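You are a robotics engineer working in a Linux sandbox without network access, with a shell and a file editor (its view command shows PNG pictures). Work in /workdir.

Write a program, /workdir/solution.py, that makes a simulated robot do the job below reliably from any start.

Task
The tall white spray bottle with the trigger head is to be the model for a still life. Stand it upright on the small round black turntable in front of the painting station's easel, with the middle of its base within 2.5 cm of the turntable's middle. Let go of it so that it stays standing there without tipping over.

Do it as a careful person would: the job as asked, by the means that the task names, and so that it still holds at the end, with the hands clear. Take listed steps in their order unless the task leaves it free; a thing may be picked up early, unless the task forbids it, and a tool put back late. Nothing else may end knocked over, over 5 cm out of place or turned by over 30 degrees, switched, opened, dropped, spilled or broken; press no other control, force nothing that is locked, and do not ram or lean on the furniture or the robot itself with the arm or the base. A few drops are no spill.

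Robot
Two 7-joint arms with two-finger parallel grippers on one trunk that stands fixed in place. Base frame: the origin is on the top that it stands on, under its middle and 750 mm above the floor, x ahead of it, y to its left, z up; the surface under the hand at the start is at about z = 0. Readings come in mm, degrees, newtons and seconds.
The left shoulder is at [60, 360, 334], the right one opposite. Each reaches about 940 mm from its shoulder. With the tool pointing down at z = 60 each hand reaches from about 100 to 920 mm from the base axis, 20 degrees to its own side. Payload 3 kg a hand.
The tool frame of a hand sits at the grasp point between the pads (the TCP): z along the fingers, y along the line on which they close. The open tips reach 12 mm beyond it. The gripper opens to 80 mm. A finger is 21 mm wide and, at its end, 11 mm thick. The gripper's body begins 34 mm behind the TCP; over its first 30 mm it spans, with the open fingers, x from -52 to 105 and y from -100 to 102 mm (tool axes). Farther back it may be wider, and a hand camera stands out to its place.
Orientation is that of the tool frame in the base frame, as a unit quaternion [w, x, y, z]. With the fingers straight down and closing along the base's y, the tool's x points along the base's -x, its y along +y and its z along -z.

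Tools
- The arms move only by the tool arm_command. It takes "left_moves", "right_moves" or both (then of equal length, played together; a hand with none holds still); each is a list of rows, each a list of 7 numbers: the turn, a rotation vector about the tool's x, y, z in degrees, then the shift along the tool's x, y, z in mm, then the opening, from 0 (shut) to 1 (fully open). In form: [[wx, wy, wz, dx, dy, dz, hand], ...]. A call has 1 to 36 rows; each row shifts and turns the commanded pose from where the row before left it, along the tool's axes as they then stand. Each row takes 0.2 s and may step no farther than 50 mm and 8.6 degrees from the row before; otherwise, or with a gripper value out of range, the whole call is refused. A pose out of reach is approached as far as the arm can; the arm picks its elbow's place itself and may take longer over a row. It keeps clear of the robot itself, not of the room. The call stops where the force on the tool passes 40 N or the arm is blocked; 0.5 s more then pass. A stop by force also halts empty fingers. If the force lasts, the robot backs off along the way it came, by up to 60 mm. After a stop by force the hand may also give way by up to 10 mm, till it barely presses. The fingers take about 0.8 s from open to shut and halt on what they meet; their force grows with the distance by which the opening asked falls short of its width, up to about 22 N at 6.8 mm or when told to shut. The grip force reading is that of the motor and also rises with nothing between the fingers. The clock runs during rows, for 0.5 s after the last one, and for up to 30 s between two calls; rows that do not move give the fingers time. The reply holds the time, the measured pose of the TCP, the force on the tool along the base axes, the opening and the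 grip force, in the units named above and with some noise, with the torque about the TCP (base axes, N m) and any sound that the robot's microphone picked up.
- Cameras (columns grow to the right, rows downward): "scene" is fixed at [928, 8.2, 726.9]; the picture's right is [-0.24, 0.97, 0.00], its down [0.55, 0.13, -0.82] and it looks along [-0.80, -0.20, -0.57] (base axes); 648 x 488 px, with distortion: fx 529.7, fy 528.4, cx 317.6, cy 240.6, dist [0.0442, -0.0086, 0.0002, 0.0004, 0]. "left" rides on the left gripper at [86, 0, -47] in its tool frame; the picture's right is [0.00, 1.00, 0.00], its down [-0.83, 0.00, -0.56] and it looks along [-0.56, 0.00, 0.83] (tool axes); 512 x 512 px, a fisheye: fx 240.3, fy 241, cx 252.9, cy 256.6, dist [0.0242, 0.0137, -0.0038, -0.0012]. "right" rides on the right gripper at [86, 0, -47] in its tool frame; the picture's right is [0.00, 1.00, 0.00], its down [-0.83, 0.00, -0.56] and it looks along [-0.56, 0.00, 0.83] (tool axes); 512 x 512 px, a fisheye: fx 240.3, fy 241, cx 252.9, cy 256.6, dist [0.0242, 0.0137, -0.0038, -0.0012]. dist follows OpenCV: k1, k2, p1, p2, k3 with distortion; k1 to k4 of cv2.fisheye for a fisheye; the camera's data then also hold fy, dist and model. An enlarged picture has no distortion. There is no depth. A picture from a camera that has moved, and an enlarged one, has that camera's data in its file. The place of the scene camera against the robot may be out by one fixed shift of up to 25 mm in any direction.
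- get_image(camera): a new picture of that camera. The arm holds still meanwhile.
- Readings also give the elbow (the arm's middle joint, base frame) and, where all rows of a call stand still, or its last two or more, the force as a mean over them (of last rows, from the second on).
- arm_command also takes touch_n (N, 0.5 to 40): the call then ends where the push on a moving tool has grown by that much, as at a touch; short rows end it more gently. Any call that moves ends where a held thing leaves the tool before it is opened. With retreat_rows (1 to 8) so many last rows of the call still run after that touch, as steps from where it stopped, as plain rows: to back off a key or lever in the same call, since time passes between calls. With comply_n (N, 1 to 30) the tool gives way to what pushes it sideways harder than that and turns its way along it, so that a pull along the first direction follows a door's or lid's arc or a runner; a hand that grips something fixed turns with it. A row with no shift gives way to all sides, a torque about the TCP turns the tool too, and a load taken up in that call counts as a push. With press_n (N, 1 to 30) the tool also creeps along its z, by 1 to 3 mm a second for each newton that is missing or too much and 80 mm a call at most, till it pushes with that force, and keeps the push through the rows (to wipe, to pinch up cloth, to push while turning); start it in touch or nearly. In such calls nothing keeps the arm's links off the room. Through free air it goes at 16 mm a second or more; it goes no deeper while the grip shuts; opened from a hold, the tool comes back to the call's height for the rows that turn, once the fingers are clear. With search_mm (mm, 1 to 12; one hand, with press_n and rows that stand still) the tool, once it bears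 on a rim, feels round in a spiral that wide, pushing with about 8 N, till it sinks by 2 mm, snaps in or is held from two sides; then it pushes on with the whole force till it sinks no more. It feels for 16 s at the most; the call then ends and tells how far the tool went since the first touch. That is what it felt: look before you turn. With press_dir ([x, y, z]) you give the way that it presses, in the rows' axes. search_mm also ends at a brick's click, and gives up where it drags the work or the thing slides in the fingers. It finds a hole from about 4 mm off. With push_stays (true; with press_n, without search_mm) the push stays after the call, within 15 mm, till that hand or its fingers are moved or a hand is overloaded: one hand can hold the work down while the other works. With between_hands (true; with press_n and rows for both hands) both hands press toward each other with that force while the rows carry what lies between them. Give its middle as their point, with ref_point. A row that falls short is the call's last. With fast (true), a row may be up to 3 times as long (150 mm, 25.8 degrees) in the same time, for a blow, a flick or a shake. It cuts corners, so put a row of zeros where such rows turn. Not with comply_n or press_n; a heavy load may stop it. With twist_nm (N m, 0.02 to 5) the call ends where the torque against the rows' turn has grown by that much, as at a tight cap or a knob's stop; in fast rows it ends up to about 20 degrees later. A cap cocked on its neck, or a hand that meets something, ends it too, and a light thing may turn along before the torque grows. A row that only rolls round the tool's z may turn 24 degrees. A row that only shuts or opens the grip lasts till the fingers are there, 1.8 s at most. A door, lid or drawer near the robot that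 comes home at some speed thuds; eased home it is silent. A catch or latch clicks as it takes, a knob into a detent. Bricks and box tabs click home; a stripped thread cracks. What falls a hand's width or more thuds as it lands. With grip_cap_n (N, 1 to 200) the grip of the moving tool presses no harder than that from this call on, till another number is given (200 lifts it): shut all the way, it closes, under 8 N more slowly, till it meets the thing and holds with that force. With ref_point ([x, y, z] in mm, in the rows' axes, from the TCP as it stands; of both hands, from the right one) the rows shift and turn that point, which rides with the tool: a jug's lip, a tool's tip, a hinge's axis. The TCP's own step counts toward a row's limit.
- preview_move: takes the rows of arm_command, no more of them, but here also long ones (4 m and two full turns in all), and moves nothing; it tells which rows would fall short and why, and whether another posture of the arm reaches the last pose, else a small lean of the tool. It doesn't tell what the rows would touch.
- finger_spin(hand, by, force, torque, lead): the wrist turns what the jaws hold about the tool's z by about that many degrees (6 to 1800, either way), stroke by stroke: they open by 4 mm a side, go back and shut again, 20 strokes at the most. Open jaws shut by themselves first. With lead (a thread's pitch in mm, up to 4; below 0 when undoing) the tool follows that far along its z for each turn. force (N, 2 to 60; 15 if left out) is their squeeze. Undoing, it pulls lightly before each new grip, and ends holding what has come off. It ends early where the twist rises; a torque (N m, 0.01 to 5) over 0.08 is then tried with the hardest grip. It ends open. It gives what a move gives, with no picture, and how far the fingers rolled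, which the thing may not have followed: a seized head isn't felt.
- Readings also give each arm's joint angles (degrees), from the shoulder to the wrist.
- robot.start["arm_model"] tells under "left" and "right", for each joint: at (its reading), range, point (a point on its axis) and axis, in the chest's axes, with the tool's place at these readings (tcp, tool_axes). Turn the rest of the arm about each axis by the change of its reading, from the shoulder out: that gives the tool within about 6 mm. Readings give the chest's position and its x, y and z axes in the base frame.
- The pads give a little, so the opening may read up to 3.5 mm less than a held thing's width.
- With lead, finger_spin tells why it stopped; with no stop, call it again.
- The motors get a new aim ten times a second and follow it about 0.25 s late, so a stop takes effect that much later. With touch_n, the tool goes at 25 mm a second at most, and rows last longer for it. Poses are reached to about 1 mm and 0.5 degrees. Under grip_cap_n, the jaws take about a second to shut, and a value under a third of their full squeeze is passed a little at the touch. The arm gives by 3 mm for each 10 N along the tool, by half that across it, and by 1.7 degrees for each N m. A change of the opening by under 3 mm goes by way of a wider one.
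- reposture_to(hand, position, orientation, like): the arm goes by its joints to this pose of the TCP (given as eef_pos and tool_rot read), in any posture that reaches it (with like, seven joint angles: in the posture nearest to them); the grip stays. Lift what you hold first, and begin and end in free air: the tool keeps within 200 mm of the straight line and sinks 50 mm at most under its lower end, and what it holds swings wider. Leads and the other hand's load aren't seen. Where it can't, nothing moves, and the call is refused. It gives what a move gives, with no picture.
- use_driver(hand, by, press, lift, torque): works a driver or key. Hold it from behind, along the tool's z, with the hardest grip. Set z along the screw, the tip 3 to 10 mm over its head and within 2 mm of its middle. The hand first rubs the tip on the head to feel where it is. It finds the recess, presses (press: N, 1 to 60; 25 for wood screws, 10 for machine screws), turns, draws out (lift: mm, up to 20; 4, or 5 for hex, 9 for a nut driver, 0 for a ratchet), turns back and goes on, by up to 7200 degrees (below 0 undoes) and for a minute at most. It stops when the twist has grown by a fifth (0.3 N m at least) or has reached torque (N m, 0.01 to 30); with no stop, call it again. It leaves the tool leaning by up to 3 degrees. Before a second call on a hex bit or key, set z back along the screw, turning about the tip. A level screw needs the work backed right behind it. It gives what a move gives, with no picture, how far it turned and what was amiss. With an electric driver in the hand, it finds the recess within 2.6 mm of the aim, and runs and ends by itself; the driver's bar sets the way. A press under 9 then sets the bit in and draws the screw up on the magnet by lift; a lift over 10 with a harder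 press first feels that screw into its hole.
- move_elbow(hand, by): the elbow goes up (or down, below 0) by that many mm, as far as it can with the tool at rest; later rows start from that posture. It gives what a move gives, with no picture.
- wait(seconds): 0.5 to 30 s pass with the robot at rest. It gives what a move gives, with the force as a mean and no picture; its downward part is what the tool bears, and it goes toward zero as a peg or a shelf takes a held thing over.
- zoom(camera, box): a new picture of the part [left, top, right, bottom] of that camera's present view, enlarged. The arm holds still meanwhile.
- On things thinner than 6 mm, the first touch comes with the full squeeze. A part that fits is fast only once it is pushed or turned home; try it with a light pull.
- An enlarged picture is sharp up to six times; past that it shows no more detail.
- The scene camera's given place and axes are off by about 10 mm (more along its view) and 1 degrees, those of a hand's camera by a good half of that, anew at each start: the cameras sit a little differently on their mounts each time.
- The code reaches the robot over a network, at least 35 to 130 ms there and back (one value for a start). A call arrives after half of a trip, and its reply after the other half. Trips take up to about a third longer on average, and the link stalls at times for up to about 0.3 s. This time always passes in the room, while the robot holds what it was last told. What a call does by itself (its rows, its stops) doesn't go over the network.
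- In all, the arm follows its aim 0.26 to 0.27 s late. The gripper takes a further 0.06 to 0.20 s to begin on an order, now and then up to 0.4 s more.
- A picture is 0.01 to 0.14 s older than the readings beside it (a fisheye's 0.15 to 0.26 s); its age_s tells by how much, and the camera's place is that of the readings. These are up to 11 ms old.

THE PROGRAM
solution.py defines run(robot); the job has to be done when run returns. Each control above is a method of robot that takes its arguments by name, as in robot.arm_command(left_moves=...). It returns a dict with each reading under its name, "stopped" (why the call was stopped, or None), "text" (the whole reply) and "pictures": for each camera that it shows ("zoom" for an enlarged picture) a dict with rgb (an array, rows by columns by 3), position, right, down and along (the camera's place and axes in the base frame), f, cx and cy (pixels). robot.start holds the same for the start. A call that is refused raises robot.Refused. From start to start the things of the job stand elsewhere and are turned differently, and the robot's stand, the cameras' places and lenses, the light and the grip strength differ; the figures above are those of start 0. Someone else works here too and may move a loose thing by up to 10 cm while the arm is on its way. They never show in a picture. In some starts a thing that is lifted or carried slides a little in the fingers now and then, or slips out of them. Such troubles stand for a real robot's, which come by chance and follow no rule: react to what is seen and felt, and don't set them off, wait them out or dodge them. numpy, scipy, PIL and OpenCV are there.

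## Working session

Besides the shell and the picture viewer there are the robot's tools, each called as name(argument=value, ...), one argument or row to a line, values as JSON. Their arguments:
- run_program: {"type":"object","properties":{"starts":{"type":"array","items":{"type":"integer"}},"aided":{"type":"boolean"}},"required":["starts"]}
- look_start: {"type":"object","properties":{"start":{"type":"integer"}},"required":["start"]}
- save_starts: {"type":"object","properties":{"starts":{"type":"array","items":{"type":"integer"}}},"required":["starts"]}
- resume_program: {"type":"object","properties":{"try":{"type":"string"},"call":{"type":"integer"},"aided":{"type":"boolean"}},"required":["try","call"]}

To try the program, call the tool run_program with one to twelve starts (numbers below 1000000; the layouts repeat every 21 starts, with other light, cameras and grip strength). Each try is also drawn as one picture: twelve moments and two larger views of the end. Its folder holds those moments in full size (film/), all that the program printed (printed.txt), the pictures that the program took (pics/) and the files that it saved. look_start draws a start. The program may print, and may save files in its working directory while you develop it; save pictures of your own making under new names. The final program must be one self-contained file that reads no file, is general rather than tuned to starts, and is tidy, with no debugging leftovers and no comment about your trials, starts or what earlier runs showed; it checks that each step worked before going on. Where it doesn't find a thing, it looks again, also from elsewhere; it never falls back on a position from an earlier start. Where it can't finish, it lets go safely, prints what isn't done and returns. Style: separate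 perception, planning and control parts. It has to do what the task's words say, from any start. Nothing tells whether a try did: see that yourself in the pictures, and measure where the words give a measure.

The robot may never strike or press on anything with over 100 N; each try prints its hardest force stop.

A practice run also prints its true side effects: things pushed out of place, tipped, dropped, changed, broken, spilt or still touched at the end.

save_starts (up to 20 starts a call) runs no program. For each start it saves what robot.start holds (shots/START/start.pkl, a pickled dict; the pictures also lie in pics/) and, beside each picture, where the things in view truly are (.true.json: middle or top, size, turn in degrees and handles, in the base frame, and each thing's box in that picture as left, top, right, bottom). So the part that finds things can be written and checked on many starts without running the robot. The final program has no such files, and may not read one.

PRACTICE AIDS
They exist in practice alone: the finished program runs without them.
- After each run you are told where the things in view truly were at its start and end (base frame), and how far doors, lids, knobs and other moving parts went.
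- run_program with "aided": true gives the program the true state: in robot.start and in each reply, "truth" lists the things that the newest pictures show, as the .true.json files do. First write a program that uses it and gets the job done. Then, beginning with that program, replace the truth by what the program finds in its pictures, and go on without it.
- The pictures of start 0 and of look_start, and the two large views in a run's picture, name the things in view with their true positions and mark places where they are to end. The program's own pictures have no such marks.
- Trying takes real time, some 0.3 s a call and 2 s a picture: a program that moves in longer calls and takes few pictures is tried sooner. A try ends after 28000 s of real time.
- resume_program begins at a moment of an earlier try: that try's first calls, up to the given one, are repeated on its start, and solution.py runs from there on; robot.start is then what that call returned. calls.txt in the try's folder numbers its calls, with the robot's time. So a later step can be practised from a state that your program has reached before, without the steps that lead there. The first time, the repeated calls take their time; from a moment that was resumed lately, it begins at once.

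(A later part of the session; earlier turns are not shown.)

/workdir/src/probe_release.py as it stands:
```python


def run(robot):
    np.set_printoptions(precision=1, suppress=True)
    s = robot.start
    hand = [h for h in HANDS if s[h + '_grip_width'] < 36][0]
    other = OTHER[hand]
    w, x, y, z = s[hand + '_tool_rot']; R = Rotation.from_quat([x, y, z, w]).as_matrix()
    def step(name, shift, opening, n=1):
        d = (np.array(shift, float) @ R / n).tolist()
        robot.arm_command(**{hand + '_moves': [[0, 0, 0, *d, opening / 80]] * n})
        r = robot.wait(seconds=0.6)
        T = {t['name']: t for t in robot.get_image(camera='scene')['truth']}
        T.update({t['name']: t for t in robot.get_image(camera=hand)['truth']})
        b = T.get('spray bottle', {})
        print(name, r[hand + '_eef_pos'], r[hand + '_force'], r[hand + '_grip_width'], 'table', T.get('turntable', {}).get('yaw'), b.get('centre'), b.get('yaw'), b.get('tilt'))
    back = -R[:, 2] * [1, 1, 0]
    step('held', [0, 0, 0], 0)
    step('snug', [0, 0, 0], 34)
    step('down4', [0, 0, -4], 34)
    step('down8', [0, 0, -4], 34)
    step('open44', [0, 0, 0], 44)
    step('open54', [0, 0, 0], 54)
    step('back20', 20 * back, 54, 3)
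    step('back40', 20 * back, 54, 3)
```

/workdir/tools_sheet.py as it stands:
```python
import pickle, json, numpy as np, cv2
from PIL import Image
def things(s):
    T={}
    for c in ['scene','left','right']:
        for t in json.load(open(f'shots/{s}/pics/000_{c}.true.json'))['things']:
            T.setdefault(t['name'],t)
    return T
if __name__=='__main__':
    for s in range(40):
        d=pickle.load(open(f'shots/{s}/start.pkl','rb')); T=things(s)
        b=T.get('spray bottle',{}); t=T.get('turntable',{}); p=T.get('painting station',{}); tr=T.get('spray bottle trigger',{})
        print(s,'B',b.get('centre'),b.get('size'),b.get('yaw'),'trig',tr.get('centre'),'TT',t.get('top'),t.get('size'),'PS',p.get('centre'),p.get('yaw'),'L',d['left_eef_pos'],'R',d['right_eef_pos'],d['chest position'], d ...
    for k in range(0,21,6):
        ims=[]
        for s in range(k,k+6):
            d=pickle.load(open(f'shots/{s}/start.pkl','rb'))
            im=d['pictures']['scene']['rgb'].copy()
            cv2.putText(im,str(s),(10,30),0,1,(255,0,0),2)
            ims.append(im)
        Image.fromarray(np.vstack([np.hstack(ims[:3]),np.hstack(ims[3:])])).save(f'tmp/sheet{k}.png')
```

resume_program(
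  try="015_start46",
  call=132,
  aided=true,
)

```text
start 46: the program ran to its end; ended at 212 s after 32 calls; force stops 0; side effects: none; picture: runs/017_start46/film.png
truly, at the start (base frame, mm): spray bottle middle [-14.0, -183.0, 135.0], turned -90.0 degrees; turntable top [436.0, 168.0, 65.0], turned -90.0 degrees; black selector knob middle [694.0, 11.0, 320.0], turned to 160.0 degrees (shut 0.0, open 280.0); canvas panel middle [627.0, 121.0, 220.0], turned -105.0 degrees; red start button middle [682.0, 10.0, 111.0], slid to -0.0 (shut 0.0, open 3.0); painting station middle [544.0, 92.0, 182.0], turned -105.0 degrees; paint brush middle [577.0, -127.0, 3.0], turned 18.0 degrees; black turntable middle [436.0, 168.0, 63.0], turned to -0.0 degrees (shut 0.0, open 360.0); rinse glass middle [385.0, -24.0, 29.0], turned -105.0 degrees
truly, at the end (base frame, mm): spray bottle middle [436.0, 175.0, 200.0], turned -174.0 degrees; turntable top [436.0, 168.0, 65.0], turned -81.0 degrees; spray bottle trigger middle [472.0, 181.0, 291.0], turned to -0.0 degrees (shut 0.0, open 20.0); black turntable middle [436.0, 168.0, 63.0], turned to 9.3 degrees (shut 0.0, open 360.0); canvas panel middle [627.0, 121.0, 220.0], turned -105.0 degrees; painting station middle [544.0, 92.0, 182.0], turned -105.0 degrees; rinse glass middle [385.0, -24.0, 29.0], turned -105.0 degrees; black selector knob middle [694.0, 11.0, 320.0], turned to 160.0 degrees (shut 0.0, open 280.0); paint brush middle [577.0, -127.0, 3.0], turned 18.0 degrees
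truly, parts that move: black selector knob turns from 0 (shut) to 280 (open) degrees: 160 at the start, 160 to 160 on the way, 160 at the end; red start button slides from 0 (shut) to 3 (open) mm: -0 at the start, -0 to -0 on the way, -0 at the end; black turntable turns from 0 (shut) to 360 (open) degrees: -0 at the start, -1.2 to 10.1 on the way, 9.3 at the end; spray bottle trigger turns from 0 (shut) to 20 (open) degrees: -0 at the start, -0 to -0 on the way, -0 at the end
held [435.0, 174.2, 261.1] [-0.6, 0.1, -5.6] 29.5 table -90.0 [437.0, 171.0, 200.0] 175.0 0
snug [434.1, 173.6, 260.3] [-0.7, -0.3, -1.4] 33.2 table -91.0 [438.0, 170.0, 200.0] 175.0 0
down4 [433.9, 173.7, 257.6] [-0.2, 0.0, 0.4] 33.5 table -91.0 [438.0, 170.0, 200.0] 175.0 0
down8 [433.9, 173.8, 254.0] [0.1, 0.0, -0.3] 33.6 table -91.0 [438.0, 170.0, 200.0] 175.0 0
open44 [433.7, 173.9, 253.9] [-1.5, 0.1, -0.8] 43.4 table -91.0 [440.0, 170.0, 200.0] 175.0 1
open54 [433.5, 173.9, 253.7] [-1.4, 0.9, -0.7] 54.2 table -91.0 [444.0, 170.0, 201.0] 175.0 2
back20 [432.3, 154.4, 253.6] [-1.5, 1.2, -0.1] 54.4 table -91.0 [443.0, 157.0, 202.0] 175.0 6
back40 [430.7, 134.1, 253.5] [0.3, 0.4, 0.3] 54.5 table -81.0 [438.0, 173.0, 200.0] -174.0 1
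```

```bash
cd /workdir && python - <<'E'
s=open('src/probe_release.py').read()
s=s[:s.index("    step('held'")]
s=s.replace("print(name, r[hand + '_eef_pos'], r[hand + '_force'], r[hand + '_grip_width'], 'table', T.get('turntable', {}).get('yaw'), b.get('centre'), b.get('yaw'), b.get('tilt'))",
"open('probe.txt', 'a').write(f\"{name} z {r[hand + '_eef_pos'][2] - 65:.1f} {r[hand + '_force']} {r[hand + '_grip_width']} {b.get('centre')} {b.get('yaw')} {b.get('tilt')}\\n\"); return r[hand + '_force'][2]")
s=s.replace("        T = {t['name']: t for t in robot.get_image(camera='scene')['truth']}\n        T.update({t['name']: t for t in robot.get_image(camera=hand)['truth']})\n","        T = {t['name']: t for t in robot.get_image(camera=other)['truth']}\n")
s+='''    step('snug', [0, 0, 0], 34)
    step('down', [0, 0, -8], 34)
    for opening in (34, 42, 54, 66):
        step('open', [0, 0, 0], opening)
        for k in range(9):
            if step('down', [0, 0, -2.5], opening) > 3.5: break
        step('up', [0, 0, 2.5], opening)
    robot.zoom(camera='scene', box=[200, 150, 500, 400])
    for k in range(22):
        if step('rise', [0, 0, 2.5], 66) < -2: break
'''
open('src/probe_release.py','w').write(s)
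E
cat src/a_head.py src/probe_release.py > solution.py; grep -n arm_command runs/014_start61/calls.txt | tail -14 | cut -c1-60 | tr '\n' ' '; grep -A12 '^bring' runs/014_start61/moves.txt | head -6 | cut -c1-110; python -c "
from tools_sheet import things
T=things(2); print(T.get('spray bottle trigger'))"
```

```text
76:76 116.5 s arm_command 77:77 119.7 s arm_command 78:78 122.4 s arm_command 79:79 123.7 s arm_command 80:80 124.9 s arm_command 81:81 126.3 s arm_command 82:82 127.4 s arm_command 83:83 130.4 s arm_command 87:87 135.5 s arm_command 88:88 138.2 s arm_command 89:89 140.8 s arm_command 90:90 143.4 s arm_command 91:91 146.1 s arm_command 92:92 147.1 s arm_command bring -> True B[ 246.9 -320.6    0. ] 91  pics 22 cpu 1
    122.4 r [436. 123. 251. -95.  90.] err [-1.  -0.5 11.4] [-0.9, -0.1, -6.4] 29.3 [  3.  17.  39. 134. 127. 
    123.7 r [435. 122. 217. -95.  90.] err [ 0.3  0.9 44.7] [0.2, 0.3, -5.1] 29.3 [  3.  17.  39. 134. 127.  6
set_down -> None B[ 246.9 -320.6    0. ] 91  pics 22 cpu 0
    126.3 r [435. 121. 254. -95.  90.] err [ 0.6 -0.4  0.6] [-0.3, -0.3, 0.5] 34.1 [  3.  18.  38. 134. 127.  
    130.4 r [428.  38. 254. -95.  90.] err [-0.1 -0.5 -0.7] [-0.1, -0.4, -0.1] 54.2 [ -4.   9.  35. 145. 121. 
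{'name': 'spray bottle trigger', 'centre': [186.0, -223.0, 225.0], 'handles': [[186.0, -216.0, 220.0]], 'moves': 'turns', 'axis': [-1.0, 0.0, 0.0], 'pivot': [186.0, -227.0, 248.0], 'now': -0.0, 'shut_open': [0.0, 20.0], 'box': [195, 300, 204, 316]}
```

resume_program(
  try="014_start61",
  call=79,
  aided=true,
)

```text
start 61: the program ran to its end; ended at 221 s after 133 calls; force stops 0; side effects: sprayer trigger is still touched; picture: runs/018_start61/film.png
truly, at the start (base frame, mm): spray bottle middle [247.0, -319.0, 135.0], turned -90.0 degrees; turntable top [436.0, 118.0, 65.0], turned -90.0 degrees; canvas panel middle [627.0, 71.0, 220.0], turned -105.0 degrees; spray bottle trigger middle [247.0, -283.0, 225.0], turned to -0.0 degrees (shut 0.0, open 20.0); painting station middle [544.0, 42.0, 182.0], turned -105.0 degrees; white jog knob middle [655.0, -25.0, 118.0], turned to -0.0 degrees (shut -90.0, open 90.0); red start button middle [682.0, -40.0, 111.0], slid to -0.0 (shut 0.0, open 3.0); black turntable middle [436.0, 118.0, 63.0], turned to -0.0 degrees (shut 0.0, open 360.0); rinse glass middle [385.0, -74.0, 29.0], turned -105.0 degrees; paint brush middle [577.0, -177.0, 3.0], turned 18.0 degrees
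truly, at the end (base frame, mm): spray bottle middle [437.0, 118.0, 200.0], turned -176.0 degrees; spray bottle trigger middle [473.0, 121.0, 290.0], turned to -0.0 degrees (shut 0.0, open 20.0); black turntable middle [436.0, 118.0, 63.0], turned to -1.5 degrees (shut 0.0, open 360.0); canvas panel middle [627.0, 71.0, 220.0], turned -105.0 degrees; painting station middle [544.0, 42.0, 182.0], turned -105.0 degrees; rinse glass middle [385.0, -74.0, 29.0], turned -105.0 degrees; paint brush middle [577.0, -177.0, 3.0], turned 18.0 degrees
truly, parts that move: spray bottle trigger turns from 0 (shut) to 20 (open) degrees: -0 at the start, -0 to -0 on the way, -0 at the end; white jog knob turns from -90 (shut) to 90 (open) degrees: -0 at the start, -0 to -0 on the way, -0 at the end; red start button slides from 0 (shut) to 3 (open) mm: -0 at the start, -0 to -0 on the way, -0 at the end; black turntable turns from 0 (shut) to 360 (open) degrees: -0 at the start, -2.7 to 0.9 on the way, -1.5 at the end
```

```bash
cd /workdir && cat $(ls -d runs/018_*)/probe.txt; ls runs/018_*/pics | grep zoom
```

```text
snug z 197.5 [-1.0, 1.3, 0.1] 33.9 [438.0, 118.0, 200.0] -175.0 1
down z 188.6 [-0.7, -0.5, -0.9] 34.1 [437.0, 119.0, 200.0] -174.0 0
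open z 188.6 [-0.7, 0.5, -0.3] 34.1 [437.0, 119.0, 200.0] -174.0 0
down z 186.6 [-0.4, 0.8, 0.4] 34.1 [437.0, 119.0, 200.0] -174.0 0
down z 184.5 [0.5, -0.1, -0.3] 34.1 [437.0, 119.0, 200.0] -174.0 0
down z 182.9 [-2.4, -0.5, 4.4] 34.5 [437.0, 118.0, 200.0] -177.0 0
up z 184.3 [-1.7, -0.6, 0.7] 34.0 [437.0, 118.0, 200.0] -176.0 0
open z 184.3 [0.5, -0.5, 0.3] 42.0 [437.0, 118.0, 200.0] -176.0 0
down z 182.3 [-1.7, -0.3, 0.1] 42.0 [437.0, 118.0, 200.0] -176.0 0
down z 179.0 [-0.8, -0.3, 0.0] 42.0 [437.0, 118.0, 200.0] -176.0 0
down z 176.5 [-0.1, 0.8, 0.7] 41.8 [437.0, 118.0, 200.0] -176.0 0
down z 175.4 [-2.2, 0.3, 3.3] 42.1 [437.0, 118.0, 200.0] -177.0 0
down z 174.9 [-2.8, -0.9, 9.7] 42.4 [437.0, 118.0, 200.0] -177.0 0
up z 175.0 [-0.2, 1.5, 2.5] 42.5 [437.0, 118.0, 200.0] -177.0 0
open z 174.1 [-0.4, 0.4, -0.1] 53.7 [437.0, 118.0, 200.0] -177.0 0
down z 172.3 [0.4, -1.0, 0.0] 53.7 [437.0, 118.0, 200.0] -177.0 0
down z 169.0 [-0.5, -0.1, 1.1] 53.7 [437.0, 118.0, 200.0] -177.0 0
down z 167.3 [0.2, 0.0, 0.1] 53.7 [437.0, 118.0, 200.0] -177.0 0
down z 164.5 [-0.5, 0.7, -0.3] 53.7 [437.0, 118.0, 200.0] -177.0 0
down z 163.7 [-0.4, -1.2, 4.9] 54.1 [437.0, 118.0, 200.0] -177.0 0
up z 163.7 [0.1, -0.2, 0.7] 53.9 [437.0, 118.0, 200.0] -177.0 0
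open z 163.7 [-0.6, 0.8, 0.1] 66.1 [437.0, 118.0, 200.0] -177.0 0
down z 161.7 [0.8, -0.5, 0.0] 66.1 [437.0, 118.0, 200.0] -177.0 0
down z 159.8 [0.3, -0.7, -0.3] 66.1 [437.0, 118.0, 200.0] -177.0 0
down z 156.8 [-0.3, 0.8, 0.5] 66.1 [437.0, 118.0, 200.0] -177.0 0
down z 154.3 [-0.3, -0.5, -0.5] 66.1 [437.0, 118.0, 200.0] -177.0 0
down z 152.4 [0.4, -0.1, 2.7] 65.9 [437.0, 118.0, 200.0] -177.0 0
down z 151.5 [-0.4, -1.2, 7.0] 66.4 [437.0, 119.0, 200.0] -177.0 0
up z 151.5 [-0.4, -0.2, -0.7] 66.4 [437.0, 118.0, 200.0] -177.0 0
rise z 154.4 [0.0, -0.7, 0.0] 66.0 [437.0, 118.0, 200.0] -177.0 0
rise z 156.8 [0.6, 0.4, 0.4] 66.0 [437.0, 118.0, 200.0] -177.0 0
rise z 159.0 [-0.3, 0.0, 0.3] 66.0 [437.0, 118.0, 200.0] -177.0 0
rise z 162.2 [-1.2, -0.6, 0.3] 66.0 [437.0, 118.0, 200.0] -177.0 0
rise z 164.5 [0.2, 0.2, -0.7] 66.0 [437.0, 118.0, 200.0] -177.0 0
rise z 166.6 [-0.2, 0.2, 0.2] 66.0 [437.0, 118.0, 200.0] -177.0 0
rise z 168.9 [0.0, 0.2, 0.0] 66.0 [437.0, 118.0, 200.0] -177.0 0
rise z 171.9 [0.0, -0.2, 0.5] 66.0 [437.0, 118.0, 200.0] -177.0 0
rise z 174.4 [0.1, 0.3, 0.4] 66.0 [437.0, 118.0, 200.0] -177.0 0
rise z 177.1 [0.1, -0.4, 0.3] 66.0 [437.0, 118.0, 200.0] -177.0 0
rise z 179.4 [0.6, -0.3, 0.2] 66.0 [437.0, 118.0, 200.0] -177.0 0
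rise z 181.7 [0.4, -0.2, -0.7] 66.0 [437.0, 118.0, 200.0] -177.0 0
rise z 184.6 [-0.6, 0.4, -0.9] 66.0 [437.0, 118.0, 200.0] -177.0 0
rise z 187.6 [0.4, -0.6, -0.4] 66.0 [437.0, 118.0, 200.0] -177.0 0
rise z 188.9 [-0.2, -0.1, -4.3] 65.9 [437.0, 118.0, 200.0] -176.0 0
194_zoom.json
194_zoom.png
```

```bash
cd /workdir && ls && cat build.sh && wc -l src/*.py && cat src/a_head.py src/c_plan.py
```

```text
__pycache__
build.sh
calib0.py
calib1.py
calview.py
camlib.py
dbg_plan.py
kin0.py
lib.py
mc_plan.py
meas.py
meas2.py
neck_feas.py
old
pics
probe_common.py
runs
shots
solution.py
src
start0
test_plan.py
test_plan2.py
test_see.py
tmp
tools_sheet.py
tr.sh
#!/bin/sh
cd /workdir
cat src/a_head.py src/b_see.py src/c_plan.py src/d_body.py src/e_job.py > solution.py
[ "$1" = debug ] && cat src/z_debug.py >> solution.py
python -m py_compile solution.py && wc -l solution.py
   90 src/a_head.py
  337 src/b_see.py
   34 src/b_stub.py
  297 src/c_plan.py
  117 src/d_body.py
  108 src/d_ctrl0.py
  218 src/e_job.py
   81 src/plan0.py
   13 src/probe_lift.py
   44 src/probe_neck.py
   26 src/probe_release.py
   40 src/z_debug.py
 1405 total
"""Stands the spray bottle on the painting station's turntable.

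Lengths are in mm and angles in degrees, in the base frame. A pose is [x, y, z, yaw, tilt]: at tilt 0 the fingers
point down, at tilt 90 they are level with the hand camera on top.
"""

import itertools
from collections import namedtuple

import cv2
import numpy as np
from scipy.ndimage import map_coordinates
from scipy.optimize import least_squares
from scipy.spatial.transform import Rotation

# ---------------------------------------------------------------- geometry

HANDS = ('left', 'right')
SIDE = {'left': 1.0, 'right': -1.0}
OTHER = {'left': 'right', 'right': 'left'}
UP = np.array([0.0, 0.0, 1.0])
ACROSS = np.array([0.0, 1.0, 0.0])

DISC_RADIUS, DISC_TOP = 63.5, 66.0
NECK_HEIGHT, HEAD_HEIGHT, BOTTLE_HEIGHT = 195, 254, 270
WALL_SKEW, WALL_BEHIND = 15, 375


def heading_vector(degrees):
    a = np.radians(degrees)
    return np.stack([np.cos(a), np.sin(a), np.zeros_like(a)], -1)


def wrapped(degrees):
    return (degrees + 180) % 360 - 180


def turn_matrix(axis, degrees):
    """Rotation matrices about one unit axis, for any array of angles."""
    k = np.cross(np.eye(3), axis)
    a = np.radians(np.asarray(degrees, float))[..., None, None]
    return np.eye(3) + np.sin(a) * k + (1 - np.cos(a)) * (k @ k)


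def level_distance(a, b):
    return np.linalg.norm(a[..., :2] - b[..., :2], axis=-1)


def tool_axes(pose):
    return turn_matrix(UP, pose[..., 3]) @ turn_matrix(ACROSS, 180 + pose[..., 4])


def shifted(pose, by):
    return np.r_[pose[:3] + by, pose[3:]]


def mirrored(left_pose, hand):
    return np.array(left_pose, float) * [1, SIDE[hand], 1, SIDE[hand], 1]


class Station(namedtuple('Station', 'centre heading')):
    """The middle of the turntable's top, and the way from there to the easel."""

    def pose(self, own):
        """The pose in the base frame that is given in the station's own axes."""
        return np.r_[self.centre + turn_matrix(UP, self.heading) @ own[:3], self.heading + own[3], own[4]]

    def to_wall(self, points):
        """How far the points are in front of the window wall, against which the station stands askew."""
        return WALL_BEHIND - (points - self.centre) @ heading_vector(self.heading + WALL_SKEW)

    def ground_under(self, points):
        """The points on the turntable or the table under the given ones."""
        heights = self.centre[2] * (level_distance(points, self.centre) < DISC_RADIUS)
        return np.concatenate([points[..., :2], heights[..., None]], -1)


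class Bottle(namedtuple('Bottle', 'base axes')):
    """The middle of the bottle's base and its axes: x toward the nozzle, z toward the head."""

    @classmethod
    def standing(cls, base, heading):
        return cls(base, turn_matrix(UP, heading))

    @property
    def heading(self):
        return np.degrees(np.arctan2(-self.axes[0, 1], self.axes[1, 1]))

    def place(self, points):
        return points @ self.axes.T + self.base


# ---------------------------------------------------------------- planning

# Balls (x, y, z, radius) round the right arm stretched upright, from its shoulder; the left arm is its mirror image.
LINK_BALLS = {
    0: [(0, -65, 0, 62), (0, 0, -130, 62)],
    1: [(0, 65, 0, 62), (0, 30, 70, 58), (0, 0, 130, 58), (0, 0, 185, 58)],
    2: [(0, 0, 240, 58), (45, 35, 285, 55), (82, 55, 316, 56)],
    3: [(82, -55, 316, 56), (45, -30, 355, 55), (0, 0, 400, 58)],
    4: [(0, 0, 460, 58), (0, 25, 510, 52), (0, 70, 565, 38), (0, 85, 625, 38), (0, 75, 700, 54)],
    5: [(0, 0, 700, 54), (-88, 0, 660, 54), (-88, 0, 715, 56), (-45, 0, 700, 54)],
}
# Balls in the right tool's axes, with the fingers fully open.
WRIST_BALLS = np.array([(0, 0, -135, 52), (-45, -45, -125, 36), (86, 0, -50, 26), (52, 0, -78, 18),
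                        (-34, 0, -62, 28), (0, 60, -105, 24)], float)
PALM_BALLS = np.array([(0, y, -66, 37) for y in (-72, -36, 0, 36, 72)], float)
FINGER_BALLS = np.array([(0, 46, 0, 15), (0, -46, 0, 15), (0, 54, -22, 16), (0, -54, -22, 16)], float)
BOTTLE_BALLS = np.array([(-40, 0, 13, 13), (40, 0, 13, 13), (0, 0, 145, 33), (0, 0, 185, 20), (0, 0, 218, 19),
                         (42, 0, 218, 15), (-26, 0, 247, 20), (8, 0, 254, 18), (42, 0, 256, 18),
                         *[(x, 0, z, 30) for x in (-24, 0, 24) for z in (30, 68, 105)]], float)
# Boxes as (lowest corner, highest corner).
ROBOT_BOXES = [((-120, -30, 0), (65, 30, 112)), ((-46, -46, 0), (46, 46, 60)),
               ((-100, 268, 0), (140, 452, 30)), ((-100, -452, 0), (140, -268, 30)),
               ((-75, 285, 0), (128, 435, 150)), ((-75, -435, 0), (128, -285, 150))]
STATION_BOXES = [((-110, -150, -65), (355, 150, 0)), ((-86, -86, -65), (86, 86, 10)),
                 ((-36, -236, -65), (36, -150, 2)), ((75, -215, -65), (160, -150, 2)),
                 ((138, -118, -65), (355, 118, 70)), ((172, -118, -65), (355, 118, 190)),
                 ((203, -118, -65), (355, 118, 305))]
POLE_AXIS = np.array([-0.196, 0.0, 0.981])
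POLE_RADIUS = 18
CLUTTER_HEIGHT, CLUTTER_BEYOND = 70, 550
UNSEEN_HEIGHT = 390

WIDE_BERTH = 35
MIN_BERTH = 3
STAND_OFF = 85
SET_DOWN_FROM = 35

Route = namedtuple('Route', 'poses joints berth cost')
Grip = namedtuple('Grip', 'part turn tilt point cost')
Plan = namedtuple('Plan', 'hand grip spots approach carry cost')


class Arm:
    """Kinematics and rough shape of one arm; all methods take a batch of joint angles."""

    def __init__(self, start, hand):
        model = start['arm_model'][hand]
        chest, axes = np.array(start['chest position']), np.array(start['chest axes'])
        self.hand = hand
        self.limits = np.array(model['range'])
        self.points = np.array(model['point']) @ axes + chest
        self.axes = np.array(model['axis']) @ axes
        self.axes /= np.linalg.norm(self.axes, axis=1, keepdims=True)
        self.reading = np.array(model['at'])
        self.tcp = np.array(model['tcp']) @ axes + chest
        self.tool = (np.array(model['tool_axes']) @ axes).T
        mirror = np.array([1, -SIDE[hand], 1])
        turns, shifts = self.links(np.zeros((1, 7)))
        balls = [(link, *((self.points[0] + mirror * b[:3] - shifts[0, link]) @ turns[0, link]), b[3])
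                 for link, group in LINK_BALLS.items() for b in group]
        balls += [(6, *(self.tcp + self.tool @ (mirror * b[:3])), b[3]) for b in (*WRIST_BALLS, *PALM_BALLS, *FINGER_BALLS)]
        balls = np.array(balls)
        self.ball_link, self.ball_centre, self.ball_radius = balls[:, 0].astype(int), balls[:, 1:4], balls[:, 4]

    def links(self, q):
        turn, shift = np.eye(3)[None], np.zeros((1, 3))
        turns, shifts = [], []
        for i in range(7):
            joint = turn_matrix(self.axes[i], q[:, i] - self.reading[i])
            shift = shift + (turn @ (self.points[i] - joint @ self.points[i])[..., None])[..., 0]
            turn = turn @ joint
            turns.append(turn)
            shifts.append(shift)
        return np.stack(turns, 1), np.stack(shifts, 1)

    def balls(self, q):
        turns, shifts = self.links(q)
        centres = (turns[:, self.ball_link] @ self.ball_centre[..., None])[..., 0] + shifts[:, self.ball_link]
        return with_radii(centres, self.ball_radius)

    def step(self, q, poses):
        """The least change of the joints that brings the tool to the poses, and by how much it falls short."""
        goal = tool_axes(poses)
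        for _ in range(2):
            turns, shifts = self.links(q)
            axes = (turns @ self.axes[..., None])[..., 0]
            points = (turns @ self.points[..., None])[..., 0] + shifts
            tcp = turns[:, 6] @ self.tcp + shifts[:, 6]
            turn_left = 0.5 * np.cross(turns[:, 6] @ self.tool, goal, axis=1).sum(2)
            error = np.concatenate([(poses[:, :3] - tcp) / 1000, turn_left], 1)
            jacobian = np.concatenate([np.cross(axes, tcp[:, None] - points) / 1000, axes], 2)
            gram = jacobian.transpose(0, 2, 1) @ jacobian + 1e-5 * np.eye(6)
            q = q + np.degrees(jacobian @ np.linalg.solve(gram, error[..., None]))[..., 0].clip(-25, 25)
        return q, 1000 * np.linalg.norm(error[:, :3], axis=1)


def with_radii(centres, radii):
    return np.concatenate([centres, np.broadcast_to(radii[:, None], centres.shape[:-1] + (1,))], -1)


def box_gap(centres, boxes):
    squared = np.inf
    for low, high in boxes:
        squared = np.minimum(squared, sum((centres[..., i].clip(low[i], high[i]) - centres[..., i]) ** 2
                                          for i in range(3)))
    return np.sqrt(squared)


def ball_gap(balls, others):
    squared = ((balls[..., :3] ** 2).sum(-1)[..., None] + (others[..., :3] ** 2).sum(-1)[..., None, :]
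               - 2 * balls[..., :3] @ np.swapaxes(others[..., :3], -1, -2))
    return (np.sqrt(squared.clip(min=0)) - others[..., None, :, 3]).min(-1) - balls[..., 3]


def bottle_balls(bottle):
    return with_radii(bottle.place(BOTTLE_BALLS[:, :3]), BOTTLE_BALLS[:, 3])


def room_gap(balls, station):
    """How far each ball is from the robot's stand, the painting station and the wall behind it."""
    centres = balls[..., :3]
    gap = np.linalg.norm(np.cross(centres, POLE_AXIS), axis=-1) - POLE_RADIUS
    gap = np.minimum(gap, box_gap(centres, ROBOT_BOXES))
    if station is None:
        return np.minimum(gap, np.maximum(centres[..., 2] - UNSEEN_HEIGHT, 200 - centres[..., 0])) - balls[..., 3]
    gap = np.minimum(gap, box_gap((centres - station.centre) @ turn_matrix(UP, station.heading), STATION_BOXES))
    return np.minimum(gap, station.to_wall(centres)) - balls[..., 3]


def neck_grips():
    """Level grips round the neck, under the head, from either flank and with the camera above or below."""
    for flank, bearing in itertools.product((1, -1), (90, 105, 120)):
        point = NECK_HEIGHT * UP - 4 * heading_vector(flank * bearing)
        yield Grip('neck', flank * bearing, 90, point, abs(bearing - 105) / 7)
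        if bearing < 120:
            yield Grip('neck', flank * bearing + 180, -84, point, 6)


def head_grips():
    """Grips across the head from above; they need less room than those round the neck, but hold by friction alone."""
    for turn, lean in ((0, 0), (0, -15), (0, 14), (0, 24), (180, 0), (180, -15), (180, 14), (180, -30), (180, 24)):
        point = HEAD_HEIGHT * UP + np.array([0.2, 0, 0.2]) * max(lean - 4, 0)
        yield Grip('head', turn, lean if turn == 0 else -lean, point, abs(lean) / 5)


def grip_pose(bottle, grip):
    return np.r_[bottle.place(grip.point), bottle.heading + grip.turn, grip.tilt]


def way_out(pose, grip):
    """The two poses by which the open fingers leave the bottle; from the neck they pass under the trigger."""
    if grip.part == 'head':
        return [shifted(pose, 2 * UP), shifted(pose, STAND_OFF * UP)]
    back = np.sign(grip.tilt) * heading_vector(pose[3])
    return [shifted(pose, 2 * back - 8 * UP), shifted(pose, STAND_OFF * back - 8 * UP)]


def way_in(bottle, grip, start):
    """The poses from the stand-off to the grip, with the yaw counted on from the start."""
    hold = grip_pose(bottle, grip)
    hold[3] = start[3] + wrapped(hold[3] - start[3])
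    return way_out(hold, grip)[::-1] + [hold]


def held_as(bottle, pose):
    """The bottle in the axes of the tool that holds it."""
    axes = tool_axes(pose)
    return Bottle((bottle.base - pose[:3]) @ axes, axes.T @ bottle.axes)


def held_at(load, pose):
    """The held bottle in the base frame, with the tool at the pose."""
    axes = tool_axes(pose)
    return Bottle(pose[:3] + axes @ load.base, axes @ load.axes)


def ranked(routes):
    return sorted((route for route in routes if route.berth >= MIN_BERTH), key=lambda route: route.cost)


class Planner:
    """Finds routes for one hand, by trying many random ones, while the other arm stands still."""

    def __init__(self, arm, joints, pose, other_balls, station, floor, random):
        self.arm, self.other_balls, self.station, self.floor, self.random = arm, other_balls, station, floor, random
        self.here = Route([np.array(pose)], np.array(joints), WIDE_BERTH, 0.0)

    def room(self, q, poses, bottle, load):
        """The least room that the arm and its load have, counting a degree of a joint's range as 4 mm."""
        balls = self.arm.balls(q)
        links = self.arm.ball_link
        moving, hand = balls[:, links >= 2], balls[:, links == 6]
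        clutter = CLUTTER_HEIGHT * (np.hypot(moving[..., 0], moving[..., 1]) > CLUTTER_BEYOND)
        room = [moving[..., 2] - moving[..., 3] - np.maximum(clutter, self.floor)]
        if bottle is not None:
            room.append(ball_gap(moving, bottle_balls(bottle)))
        if load is not None:
            carried = bottle_balls(load)
            carried = with_radii(carried[:, :3] @ tool_axes(poses).transpose(0, 2, 1) + poses[:, None, :3], carried[:, 3])
            moving, hand = np.concatenate([moving, carried], 1), np.concatenate([hand, carried], 1)
        room += [room_gap(moving, self.station), ball_gap(hand, balls[:, links <= 2]),
                 ball_gap(moving, self.other_balls) - 12,
                 4 * (q - self.arm.limits[:, 0]), 4 * (self.arm.limits[:, 1] - q)]
        return np.concatenate(room, 1).min(1)

    def extend(self, routes, legs, bottle=None, load=None):
        """Each route with its leg, a list of poses, added to it."""
        if not routes:
            return []
        ways = np.array([[route.poses[-1], *leg] for route, leg in zip(routes, legs)], float)
        q = np.array([route.joints for route in routes])
        berth = np.array([route.berth for route in routes], float)
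        cost = np.array([route.cost for route in routes])
        spans = np.diff(ways, axis=1)
        lengths = np.maximum(np.linalg.norm(spans[..., :3], axis=2), 3 * np.abs(spans[..., 3:]).max(2))
        counts = np.ceil(lengths / 25).clip(min=1)
        ends = counts.cumsum(1)
        at_first = self.room(q, ways[:, 0], bottle, load)
        for i in itertools.count(1):
            on = np.flatnonzero((ends[:, -1] >= i) & (berth >= MIN_BERTH))
            if not len(on):
                break
            k = (ends[on] < i).sum(1)
            poses = ways[on, k + 1] - spans[on, k] * ((ends[on, k] - i) / counts[on, k])[:, None]
            moved, short = self.arm.step(q[on], poses)
            room = self.room(moved, poses, bottle, load)
            leaving_tight_spot = (room > at_first[on] - 1) & (i <= 6)
            room = np.where(leaving_tight_spot, room.clip(min=10), room)
            berth[on] = np.minimum(berth[on], np.where(short > 6, -1, room))
            cost[on] += (lengths[on, k] / counts[on, k] / 100 + np.abs(moved - q[on]).max(1) / 40
                         + 6 * (1 - room / WIDE_BERTH).clip(min=0) ** 2)
            q[on] = moved
        return [Route(route.poses + list(way[1:]), *rest) for route, way, *rest in zip(routes, ways, q, berth, cost)]

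    def detour(self, here, goal):
        """A random way to the goal, by a hub and a last stop above and behind it."""
        random = self.random
        turn = wrapped(goal[3] - here[3])
        if abs(turn) > 40 and random.random() < abs(turn) / 360:
            turn -= 360 * np.sign(turn)
        goal = np.r_[goal[:3], here[3] + turn, goal[4]]
        wide = random.random()
        first = shifted(here, wide * random.uniform(0, 150) * UP * (here[2] < 450))
        last = shifted(goal, wide * (random.uniform(0, 250) * UP * (goal[2] < 450)
                                     - random.uniform(0, 120) * tool_axes(goal)[:, 2]))
        shares = 0.5 + wide * random.uniform(-0.5, 0.5, 3)
        hub = first + (last - first) * shares[[0, 0, 0, 1, 2]] + wide * random.normal(0, [160, 160, 70, 15, 15])
        return [first, hub, last, goal]

    def travel(self, goals, bottle=None, tries=60):
        """For each goal, the routes of the empty hand that get there, the best first."""
        legs = [self.detour(self.here.poses[0], goal) for goal in goals for _ in range(tries)]
        routes = self.extend([self.here] * len(legs), legs, bottle=bottle)
        return [ranked(routes[i:i + tries]) for i in range(0, len(routes), tries)]

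    def lift_and_cross(self, here, load, spot):
        """A random way that lifts the held bottle and ends with it just above the spot."""
        random = self.random
        wide = random.random()
        end = np.r_[0, 0, 0, here[3] + random.uniform(-150, 150), here[4]]
        end[:3] = spot + SET_DOWN_FROM * UP - tool_axes(end) @ load.base
        up = np.r_[here[:2], max(end[2], here[2] + SET_DOWN_FROM), here[3:]]
        higher = max(wide * random.uniform(-60, 80), 0)
        way = [up]
        for share, spread in ((random.uniform(0, 0.4), 70), (random.uniform(0.4, 0.8), 90)):
            via = up + (end - up) * share
            via[:4] += wide * random.normal(0, [spread, spread, 0, 25]) + [0, 0, higher, 0]
            way.append(via)
        return way + [end]

    def carry(self, start, load, grip, spots, tries):
        """Routes that bring the held bottle over one of the spots and leave a way to set it down, the best first."""
        legs = [self.lift_and_cross(start.poses[-1], load, spot) for spot in spots for _ in range(tries)]
        routes = ranked(self.extend([start] * len(legs), legs, load=load))[:30]
        downs = [shifted(route.poses[-1], -SET_DOWN_FROM * UP) for route in routes]
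        ends = self.extend(routes, [[down, *way_out(down, grip)] for down in downs])
        return ranked(route._replace(berth=end.berth, cost=end.cost) for route, end in zip(routes, ends))

    def fetch(self, bottle, grips, spots, tries):
        """Plans to take the bottle to one of the spots, each with its route to a pose just before the grip."""
        stand_offs = [way_out(grip_pose(bottle, grip), grip)[-1] for grip in grips]
        reached = []
        for grip, routes in zip(grips, self.travel(stand_offs, bottle, tries)):
            routes = routes[:12]
            inserted = ranked(self.extend(routes, [way_in(bottle, grip, route.poses[-1])[1:] for route in routes]))
            reached += [(grip, route) for i, route in enumerate(inserted)
                        if all(np.abs(route.joints - other.joints).max() > 25 for other in inserted[:i])]
        plans = []
        for grip, route in sorted(reached, key=lambda pair: pair[0].cost + pair[1].cost):
            if plans and grip.cost + route.cost + 8 > min(plan.cost for plan in plans):
                break
            for best in self.carry(route, held_as(bottle, route.poses[-1]), grip, spots, 2 * tries // len(spots))[:1]:
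                plans.append(Plan(self.arm.hand, grip, spots, route.poses[:-2], best.poses[len(route.poses):],
                                  grip.cost + best.cost))
        return plans
```

```bash
cd /workdir && cat src/d_body.py src/e_job.py; grep -c . tmp/mc1.txt; grep -i fail tmp/mc1.txt
```

```text
# ---------------------------------------------------------------- control

MAX_ROWS = 36
FULL_OPENING = 80
FREE_SPEED, CARRY_SPEED, NEAR_SPEED = 42, 18, 10  # mm a row
MM_PER_DEGREE = 5.5


def span(a, b):
    return max(np.linalg.norm(b[:3] - a[:3]), MM_PER_DEGREE * np.linalg.norm(b[3:] - a[3:]))


def pieces(way, longest):
    """The poses of the way after its first, with more put in so that none is far from the one before."""
    poses = []
    for a, b in zip(way, way[1:]):
        count = int(np.ceil((span(a, b) - 0.1) / longest))
        poses += [a + (b - a) * (i + 1) / count for i in range(count)]
    return poses


def eased(a, b, speed):
    """Poses from a to b, one a row, starting and ending slowly."""
    for count in itertools.count(1):
        rows = np.arange(count)
        steps = np.minimum(np.minimum(rows + 1, count - rows) / 3.5, 1)
        if steps.sum() * speed >= span(a, b):
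            return [a + (b - a) * share for share in steps.cumsum() / steps.sum()]


class Body:
    """The two arms: their latest readings, their pictures and the moves that they make."""

    def __init__(self, robot):
        self.robot = robot
        self.state = robot.start
        self.arms = {hand: Arm(robot.start, hand) for hand in HANDS}
        self.opening = {hand: FULL_OPENING for hand in HANDS}
        self.commanded = {hand: self.measured(hand) for hand in HANDS}
        self.random = np.random.default_rng(0)

    def measured(self, hand):
        w, x, y, z = self.state[hand + '_tool_rot']
        return np.array(self.state[hand + '_eef_pos']), Rotation.from_quat([x, y, z, w]).as_matrix()

    def pose(self, hand):
        position, axes = self.commanded[hand]
        return np.r_[position, np.degrees([np.arctan2(-axes[0, 1], axes[1, 1]), np.arctan2(axes[2, 0], -axes[2, 2])])]

    def width(self, hand):
        return self.state[hand + '_grip_width']

    def balls(self, hand):
        return self.arms[hand].balls(np.array([self.state[hand + '_joint angles']]))[0]

    def picture(self, hand):
        return self.robot.get_image(camera=hand)['pictures'][hand]

    def blockers(self, hand):
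        """Balls round all of the robot that may stand in the way of this hand's camera."""
        position, axes = self.measured(hand)
        fingers = FINGER_BALLS.copy()
        fingers[:, 1] -= np.sign(fingers[:, 1]) * (FULL_OPENING - self.width(hand)) / 2
        gripper = np.r_[PALM_BALLS, fingers]
        gripper[:, :3] = gripper[:, :3] @ axes.T + position
        pole = [(*(POLE_AXIS * length), POLE_RADIUS) for length in range(110, 1100, 25)]
        arm = self.balls(hand)[self.arms[hand].ball_link < 6]
        return np.concatenate([gripper, pole, arm, self.balls(OTHER[hand])]) + [0, 0, 0, 4]

    def planner(self, hand, station, floor=0):
        return Planner(self.arms[hand], self.state[hand + '_joint angles'], self.pose(hand),
                       self.balls(OTHER[hand]), station, floor, self.random)

    def rows(self, hand, poses):
        position, axes = self.commanded[hand]
        rows = []
        for pose in poses:
            goal = tool_axes(pose)
            turn = Rotation.from_matrix(axes.T @ goal).as_rotvec(degrees=True)
            rows.append([*turn.tolist(), *((pose[:3] - position) @ axes).tolist(), self.opening[hand] / FULL_OPENING])
            position, axes = pose[:3], goal
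        return {hand + '_moves': rows}

    def in_reach(self, hand, way):
        """Whether the robot itself expects to get along the whole way."""
        length = sum(span(a, b) for a, b in zip(way, way[1:]))
        poses = pieces(way, max(length / (MAX_ROWS - len(way)), 20))
        try:
            return not poses or 'fall short' not in self.robot.preview_move(**self.rows(hand, poses))['text']
        except self.robot.Refused:
            return False

    def play(self, hand, poses, **options):
        """Sends one row for each pose; false if the hand did not get to the last."""
        try:
            self.state = self.robot.arm_command(**self.rows(hand, poses), **options)
        except self.robot.Refused:
            return False
        arrived = not self.state['stopped'] and np.linalg.norm(self.measured(hand)[0] - poses[-1][:3]) < 12
        self.commanded[hand] = (poses[-1][:3], tool_axes(poses[-1])) if arrived else self.measured(hand)
        return arrived

    def move(self, hand, goal, speed, **options):
        """A straight, eased move of less than half a turn."""
        here = self.pose(hand)
        here[3] = goal[3] + wrapped(here[3] - goal[3])
        return self.play(hand, eased(here, goal, speed) + [goal], **options)

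    def follow(self, hand, way, speed, longest=400, check=lambda: True):
        """Moves along the way piece by piece, for as long as the check after each piece holds."""
        return all(self.move(hand, pose, speed) and check() for pose in pieces(way, longest))

    def set_opening(self, hand, opening):
        self.opening[hand] = opening
        self.state = self.robot.arm_command(**{hand + '_moves': [[0] * 6 + [opening / FULL_OPENING]]})


# Poses of the left hand; those of the right are their mirror images.
WATCH_POSE = (270, 330, 540, -65, -10)
LOOKOUTS = [(320, 230, 560, -100, -20), (200, 160, 540, -10, 20)]
# Two looks at the turntable that show a camera's error of place, each with stand-ins, in the station's axes.
CALIBRATION_LOOKS = [[(-110, 170, 250, 45, 10), (-180, 110, 280, 30, 0), (-200, 20, 300, 10, 0)],
                     [(-120, -20, 280, -60, 0), (-90, 60, 290, -80, 0), (-180, 30, 300, -40, 0)]]
OPEN_SPOTS = np.array([(170, -130, 0), (170, 130, 0), (190, 0, 0)], float)

OPENING = {'neck': 54, 'head': 66}
SNUG_OPENING = 34
HELD_WIDTHS = (19, 36)
THINNEST_NECK = 26
CENTRED = 18
ATTEMPTS = 10


class Unfinished(Exception):
    """Says why the job cannot be finished."""


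def contortion(joints):
    """A cost for postures with the elbow swung far round, which leave few ways on."""
    return (abs(joints[0]) + abs(joints[2])) / 15


class Job:
    """The steps of the job, with what is known so far of the station and the bottle."""

    def __init__(self, robot):
        self.body = Body(robot)
        self.eyes = Eyes(self.body)
        self.station = None
        self.bottle = None

    def run(self):
        self.raise_hands()
        self.survey_station()
        self.locate_bottle()
        for _ in range(ATTEMPTS):
            if self.bottle_is_placed():
                break
            plan = self.plan()
            if self.take(plan):
                self.deliver(plan)
            self.withdraw()
            self.locate_bottle()
        if not self.bottle_is_placed():
            raise Unfinished(f'it is still not there after {ATTEMPTS} attempts')

    def bottle_is_placed(self):
        return level_distance(self.bottle.base, self.station.centre) < CENTRED

    def go(self, hand, goal):
        """Brings the empty hand to the goal by a free route, if there is one."""
        if span(self.body.pose(hand), goal) < 5:
            return True
        planner = self.body.planner(hand, self.station, BOTTLE_HEIGHT + 15 if self.bottle is None else 0)
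        for tries in (60, 400):
            routes = planner.travel([goal], self.bottle, tries)[0]
            for route in sorted(routes, key=lambda route: route.cost + contortion(route.joints))[:4]:
                if self.body.in_reach(hand, route.poses):
                    return self.body.follow(hand, route.poses, FREE_SPEED)
        return False

    def stand_back(self):
        """Brings both hands to their watch poses, first the one that is farther out on its own side."""
        waiting = sorted(HANDS, key=lambda hand: -SIDE[hand] * self.body.pose(hand)[1])
        for hand in 2 * waiting:
            self.go(hand, mirrored(WATCH_POSE, hand))

    def raise_hands(self):
        for hand in HANDS:
            pose = self.body.pose(hand)
            self.body.move(hand, shifted(pose, max(WATCH_POSE[2] - pose[2], 0) * UP), FREE_SPEED)
        self.stand_back()

    def search(self, find, name):
        """What find makes of the views, with more of them taken from elsewhere until it finds the thing."""
        for _ in range(2):
            if not self.eyes.views:
                self.eyes.look()
            found = find(self.eyes.views)
            for lookout, hand in itertools.product(LOOKOUTS, HANDS):
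                if found is None and self.go(hand, mirrored(lookout, hand)):
                    self.eyes.look([hand])
                    found = find(self.eyes.views)
                    self.go(hand, mirrored(WATCH_POSE, hand))
            if found is not None:
                return found
            self.eyes.forget()
        raise Unfinished(f'no camera shows {name}')

    def survey_station(self):
        """Finds the station, and corrects the hand cameras by close looks at its turntable."""
        for _ in range(3):
            self.eyes.forget()
            self.station = self.search(find_station, 'the turntable')
            for hand in HANDS:
                for looks in CALIBRATION_LOOKS:
                    if any(self.go(hand, self.station.pose(mirrored(look, hand))) for look in looks):
                        self.eyes.look([hand])
                self.go(hand, mirrored(WATCH_POSE, hand))
            if self.eyes.calibrate():
                self.station = find_station(self.eyes.views) or self.station
                return
        raise Unfinished('the cameras do not agree on where the turntable is')

    def locate_bottle(self):
        self.bottle = self.search(lambda views: find_bottle(views, self.station), 'it standing')

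    def plan(self):
        """The best plan to the turntable, or else one that first brings the bottle out into the open."""
        turntable = self.station.centre[None]
        in_the_open = level_distance(np.r_[OPEN_SPOTS, turntable], self.bottle.base).min() < DISC_RADIUS
        head_spots = turntable if in_the_open else OPEN_SPOTS
        for grips, spots, tries, dearest in ((neck_grips, turntable, 60, 45),
                                             (head_grips, head_spots, 100, 0 if in_the_open else 70),
                                             (neck_grips, turntable, 250, np.inf),
                                             (head_grips, head_spots, 400, np.inf)):
            plans = [plan for hand in HANDS
                     for plan in self.body.planner(hand, self.station).fetch(self.bottle, list(grips()), spots, tries)]
            for plan in sorted(plans, key=lambda plan: plan.cost):
                way = plan.approach + way_in(self.bottle, plan.grip, plan.approach[-1])[1:] + plan.carry
                if plan.cost < dearest and self.body.in_reach(plan.hand, way):
                    return plan
        raise Unfinished('no arm has a free way to it')

    def bottle_stays(self, hand):
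        """False if the hand has come near the bottle and new pictures speak against its still being there."""
        if ball_gap(self.body.balls(hand), bottle_balls(self.bottle)).min() > 220:
            return True
        agreement = matches(self.eyes.look(), self.bottle, blur=5)
        return not len(agreement) or agreement.max() > FAIR_MATCH

    def holds(self, hand):
        return HELD_WIDTHS[0] < self.body.width(hand) < HELD_WIDTHS[1]

    def take(self, plan):
        """Grips the bottle, watching it on the way; where that fails, the hand ends empty and clear of it."""
        body, hand, grip = self.body, plan.hand, plan.grip
        body.opening[hand] = OPENING[grip.part]
        if not body.follow(hand, plan.approach, FREE_SPEED, 200, lambda: self.bottle_stays(hand)):
            return False
        self.bottle = fit_bottle(self.eyes.views, self.bottle)
        stand_off, under, hold = way_in(self.bottle, grip, body.pose(hand))
        if not body.follow(hand, [body.pose(hand), stand_off, under], NEAR_SPEED, 45, lambda: self.bottle_stays(hand)):
            body.move(hand, stand_off, NEAR_SPEED)
            return False
        body.set_opening(hand, SNUG_OPENING)
        if body.move(hand, hold, NEAR_SPEED):
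            body.set_opening(hand, 0)
            if self.holds(hand):
                return True
        self.let_go(hand, grip)
        return False

    def deliver(self, plan):
        """Stands the held bottle on one of the plan's spots or, failing that, back where it was."""
        body, hand, grip = self.body, plan.hand, plan.grip
        as_taken, origin = held_as(self.bottle, body.pose(hand)), self.bottle.base[None]
        for spots in (plan.spots, plan.spots, origin):
            load = as_taken
            if grip.part == 'neck' and body.width(hand) < THINNEST_NECK:
                load = load._replace(base=load.place((NECK_HEIGHT - HEAD_HEIGHT) * UP))
            if not self.holds(hand) or self.bring(hand, grip, load, spots):
                break
        if self.holds(hand):
            self.set_down(hand)
        bottle = held_at(as_taken, body.pose(hand))
        self.bottle = Bottle.standing(self.station.ground_under(bottle.base), bottle.heading)
        if self.holds(hand):
            self.let_go(hand, grip)

    def bring(self, hand, grip, load, spots):
        """Carries the bottle to just above one of the spots; false if it finds no way, is stopped or feels a slip."""
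        body, width = self.body, self.body.width(hand)
        planner = body.planner(hand, self.station)
        for tries in (200, 1000):
            for route in planner.carry(planner.here, load, grip, spots, tries // len(spots))[:4]:
                if body.in_reach(hand, route.poses):
                    return body.follow(hand, route.poses, CARRY_SPEED, 250, lambda: body.width(hand) > width - 4)
        return False

    def set_down(self, hand):
        """Lowers the bottle until it is felt to stand, twice at the same height."""
        for _ in range(8):
            before = self.body.pose(hand)
            free = self.body.move(hand, shifted(before, -(SET_DOWN_FROM + 10) * UP), 5, touch_n=5)
            if not self.holds(hand) or (not free and before[2] - self.body.pose(hand)[2] < 3):
                break

    def let_go(self, hand, grip):
        body = self.body
        under, stand_off = way_out(body.pose(hand), grip)
        body.set_opening(hand, max(body.width(hand) + 4, SNUG_OPENING))
        body.move(hand, under, NEAR_SPEED)
        body.set_opening(hand, OPENING[grip.part])
        body.move(hand, stand_off, NEAR_SPEED)

    def withdraw(self):
        """Takes the hands away, round the bottle where it now is."""
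        views = self.eyes.look()
        seen = likeliest_bottle(views, self.station, self.bottle.base, 150)
        if evidence(views, seen) > max(evidence(views, self.bottle), GOOD_MATCH - POOR_MATCH):
            self.bottle = seen
        self.stand_back()
        self.eyes.forget()


def run(robot):
    try:
        Job(robot).run()
    except Unfinished as reason:
        print(f'Not done: the spray bottle does not stand in the middle of the turntable; {reason}.')
    else:
        print('Done: the spray bottle stands in the middle of the turntable.')
105
```

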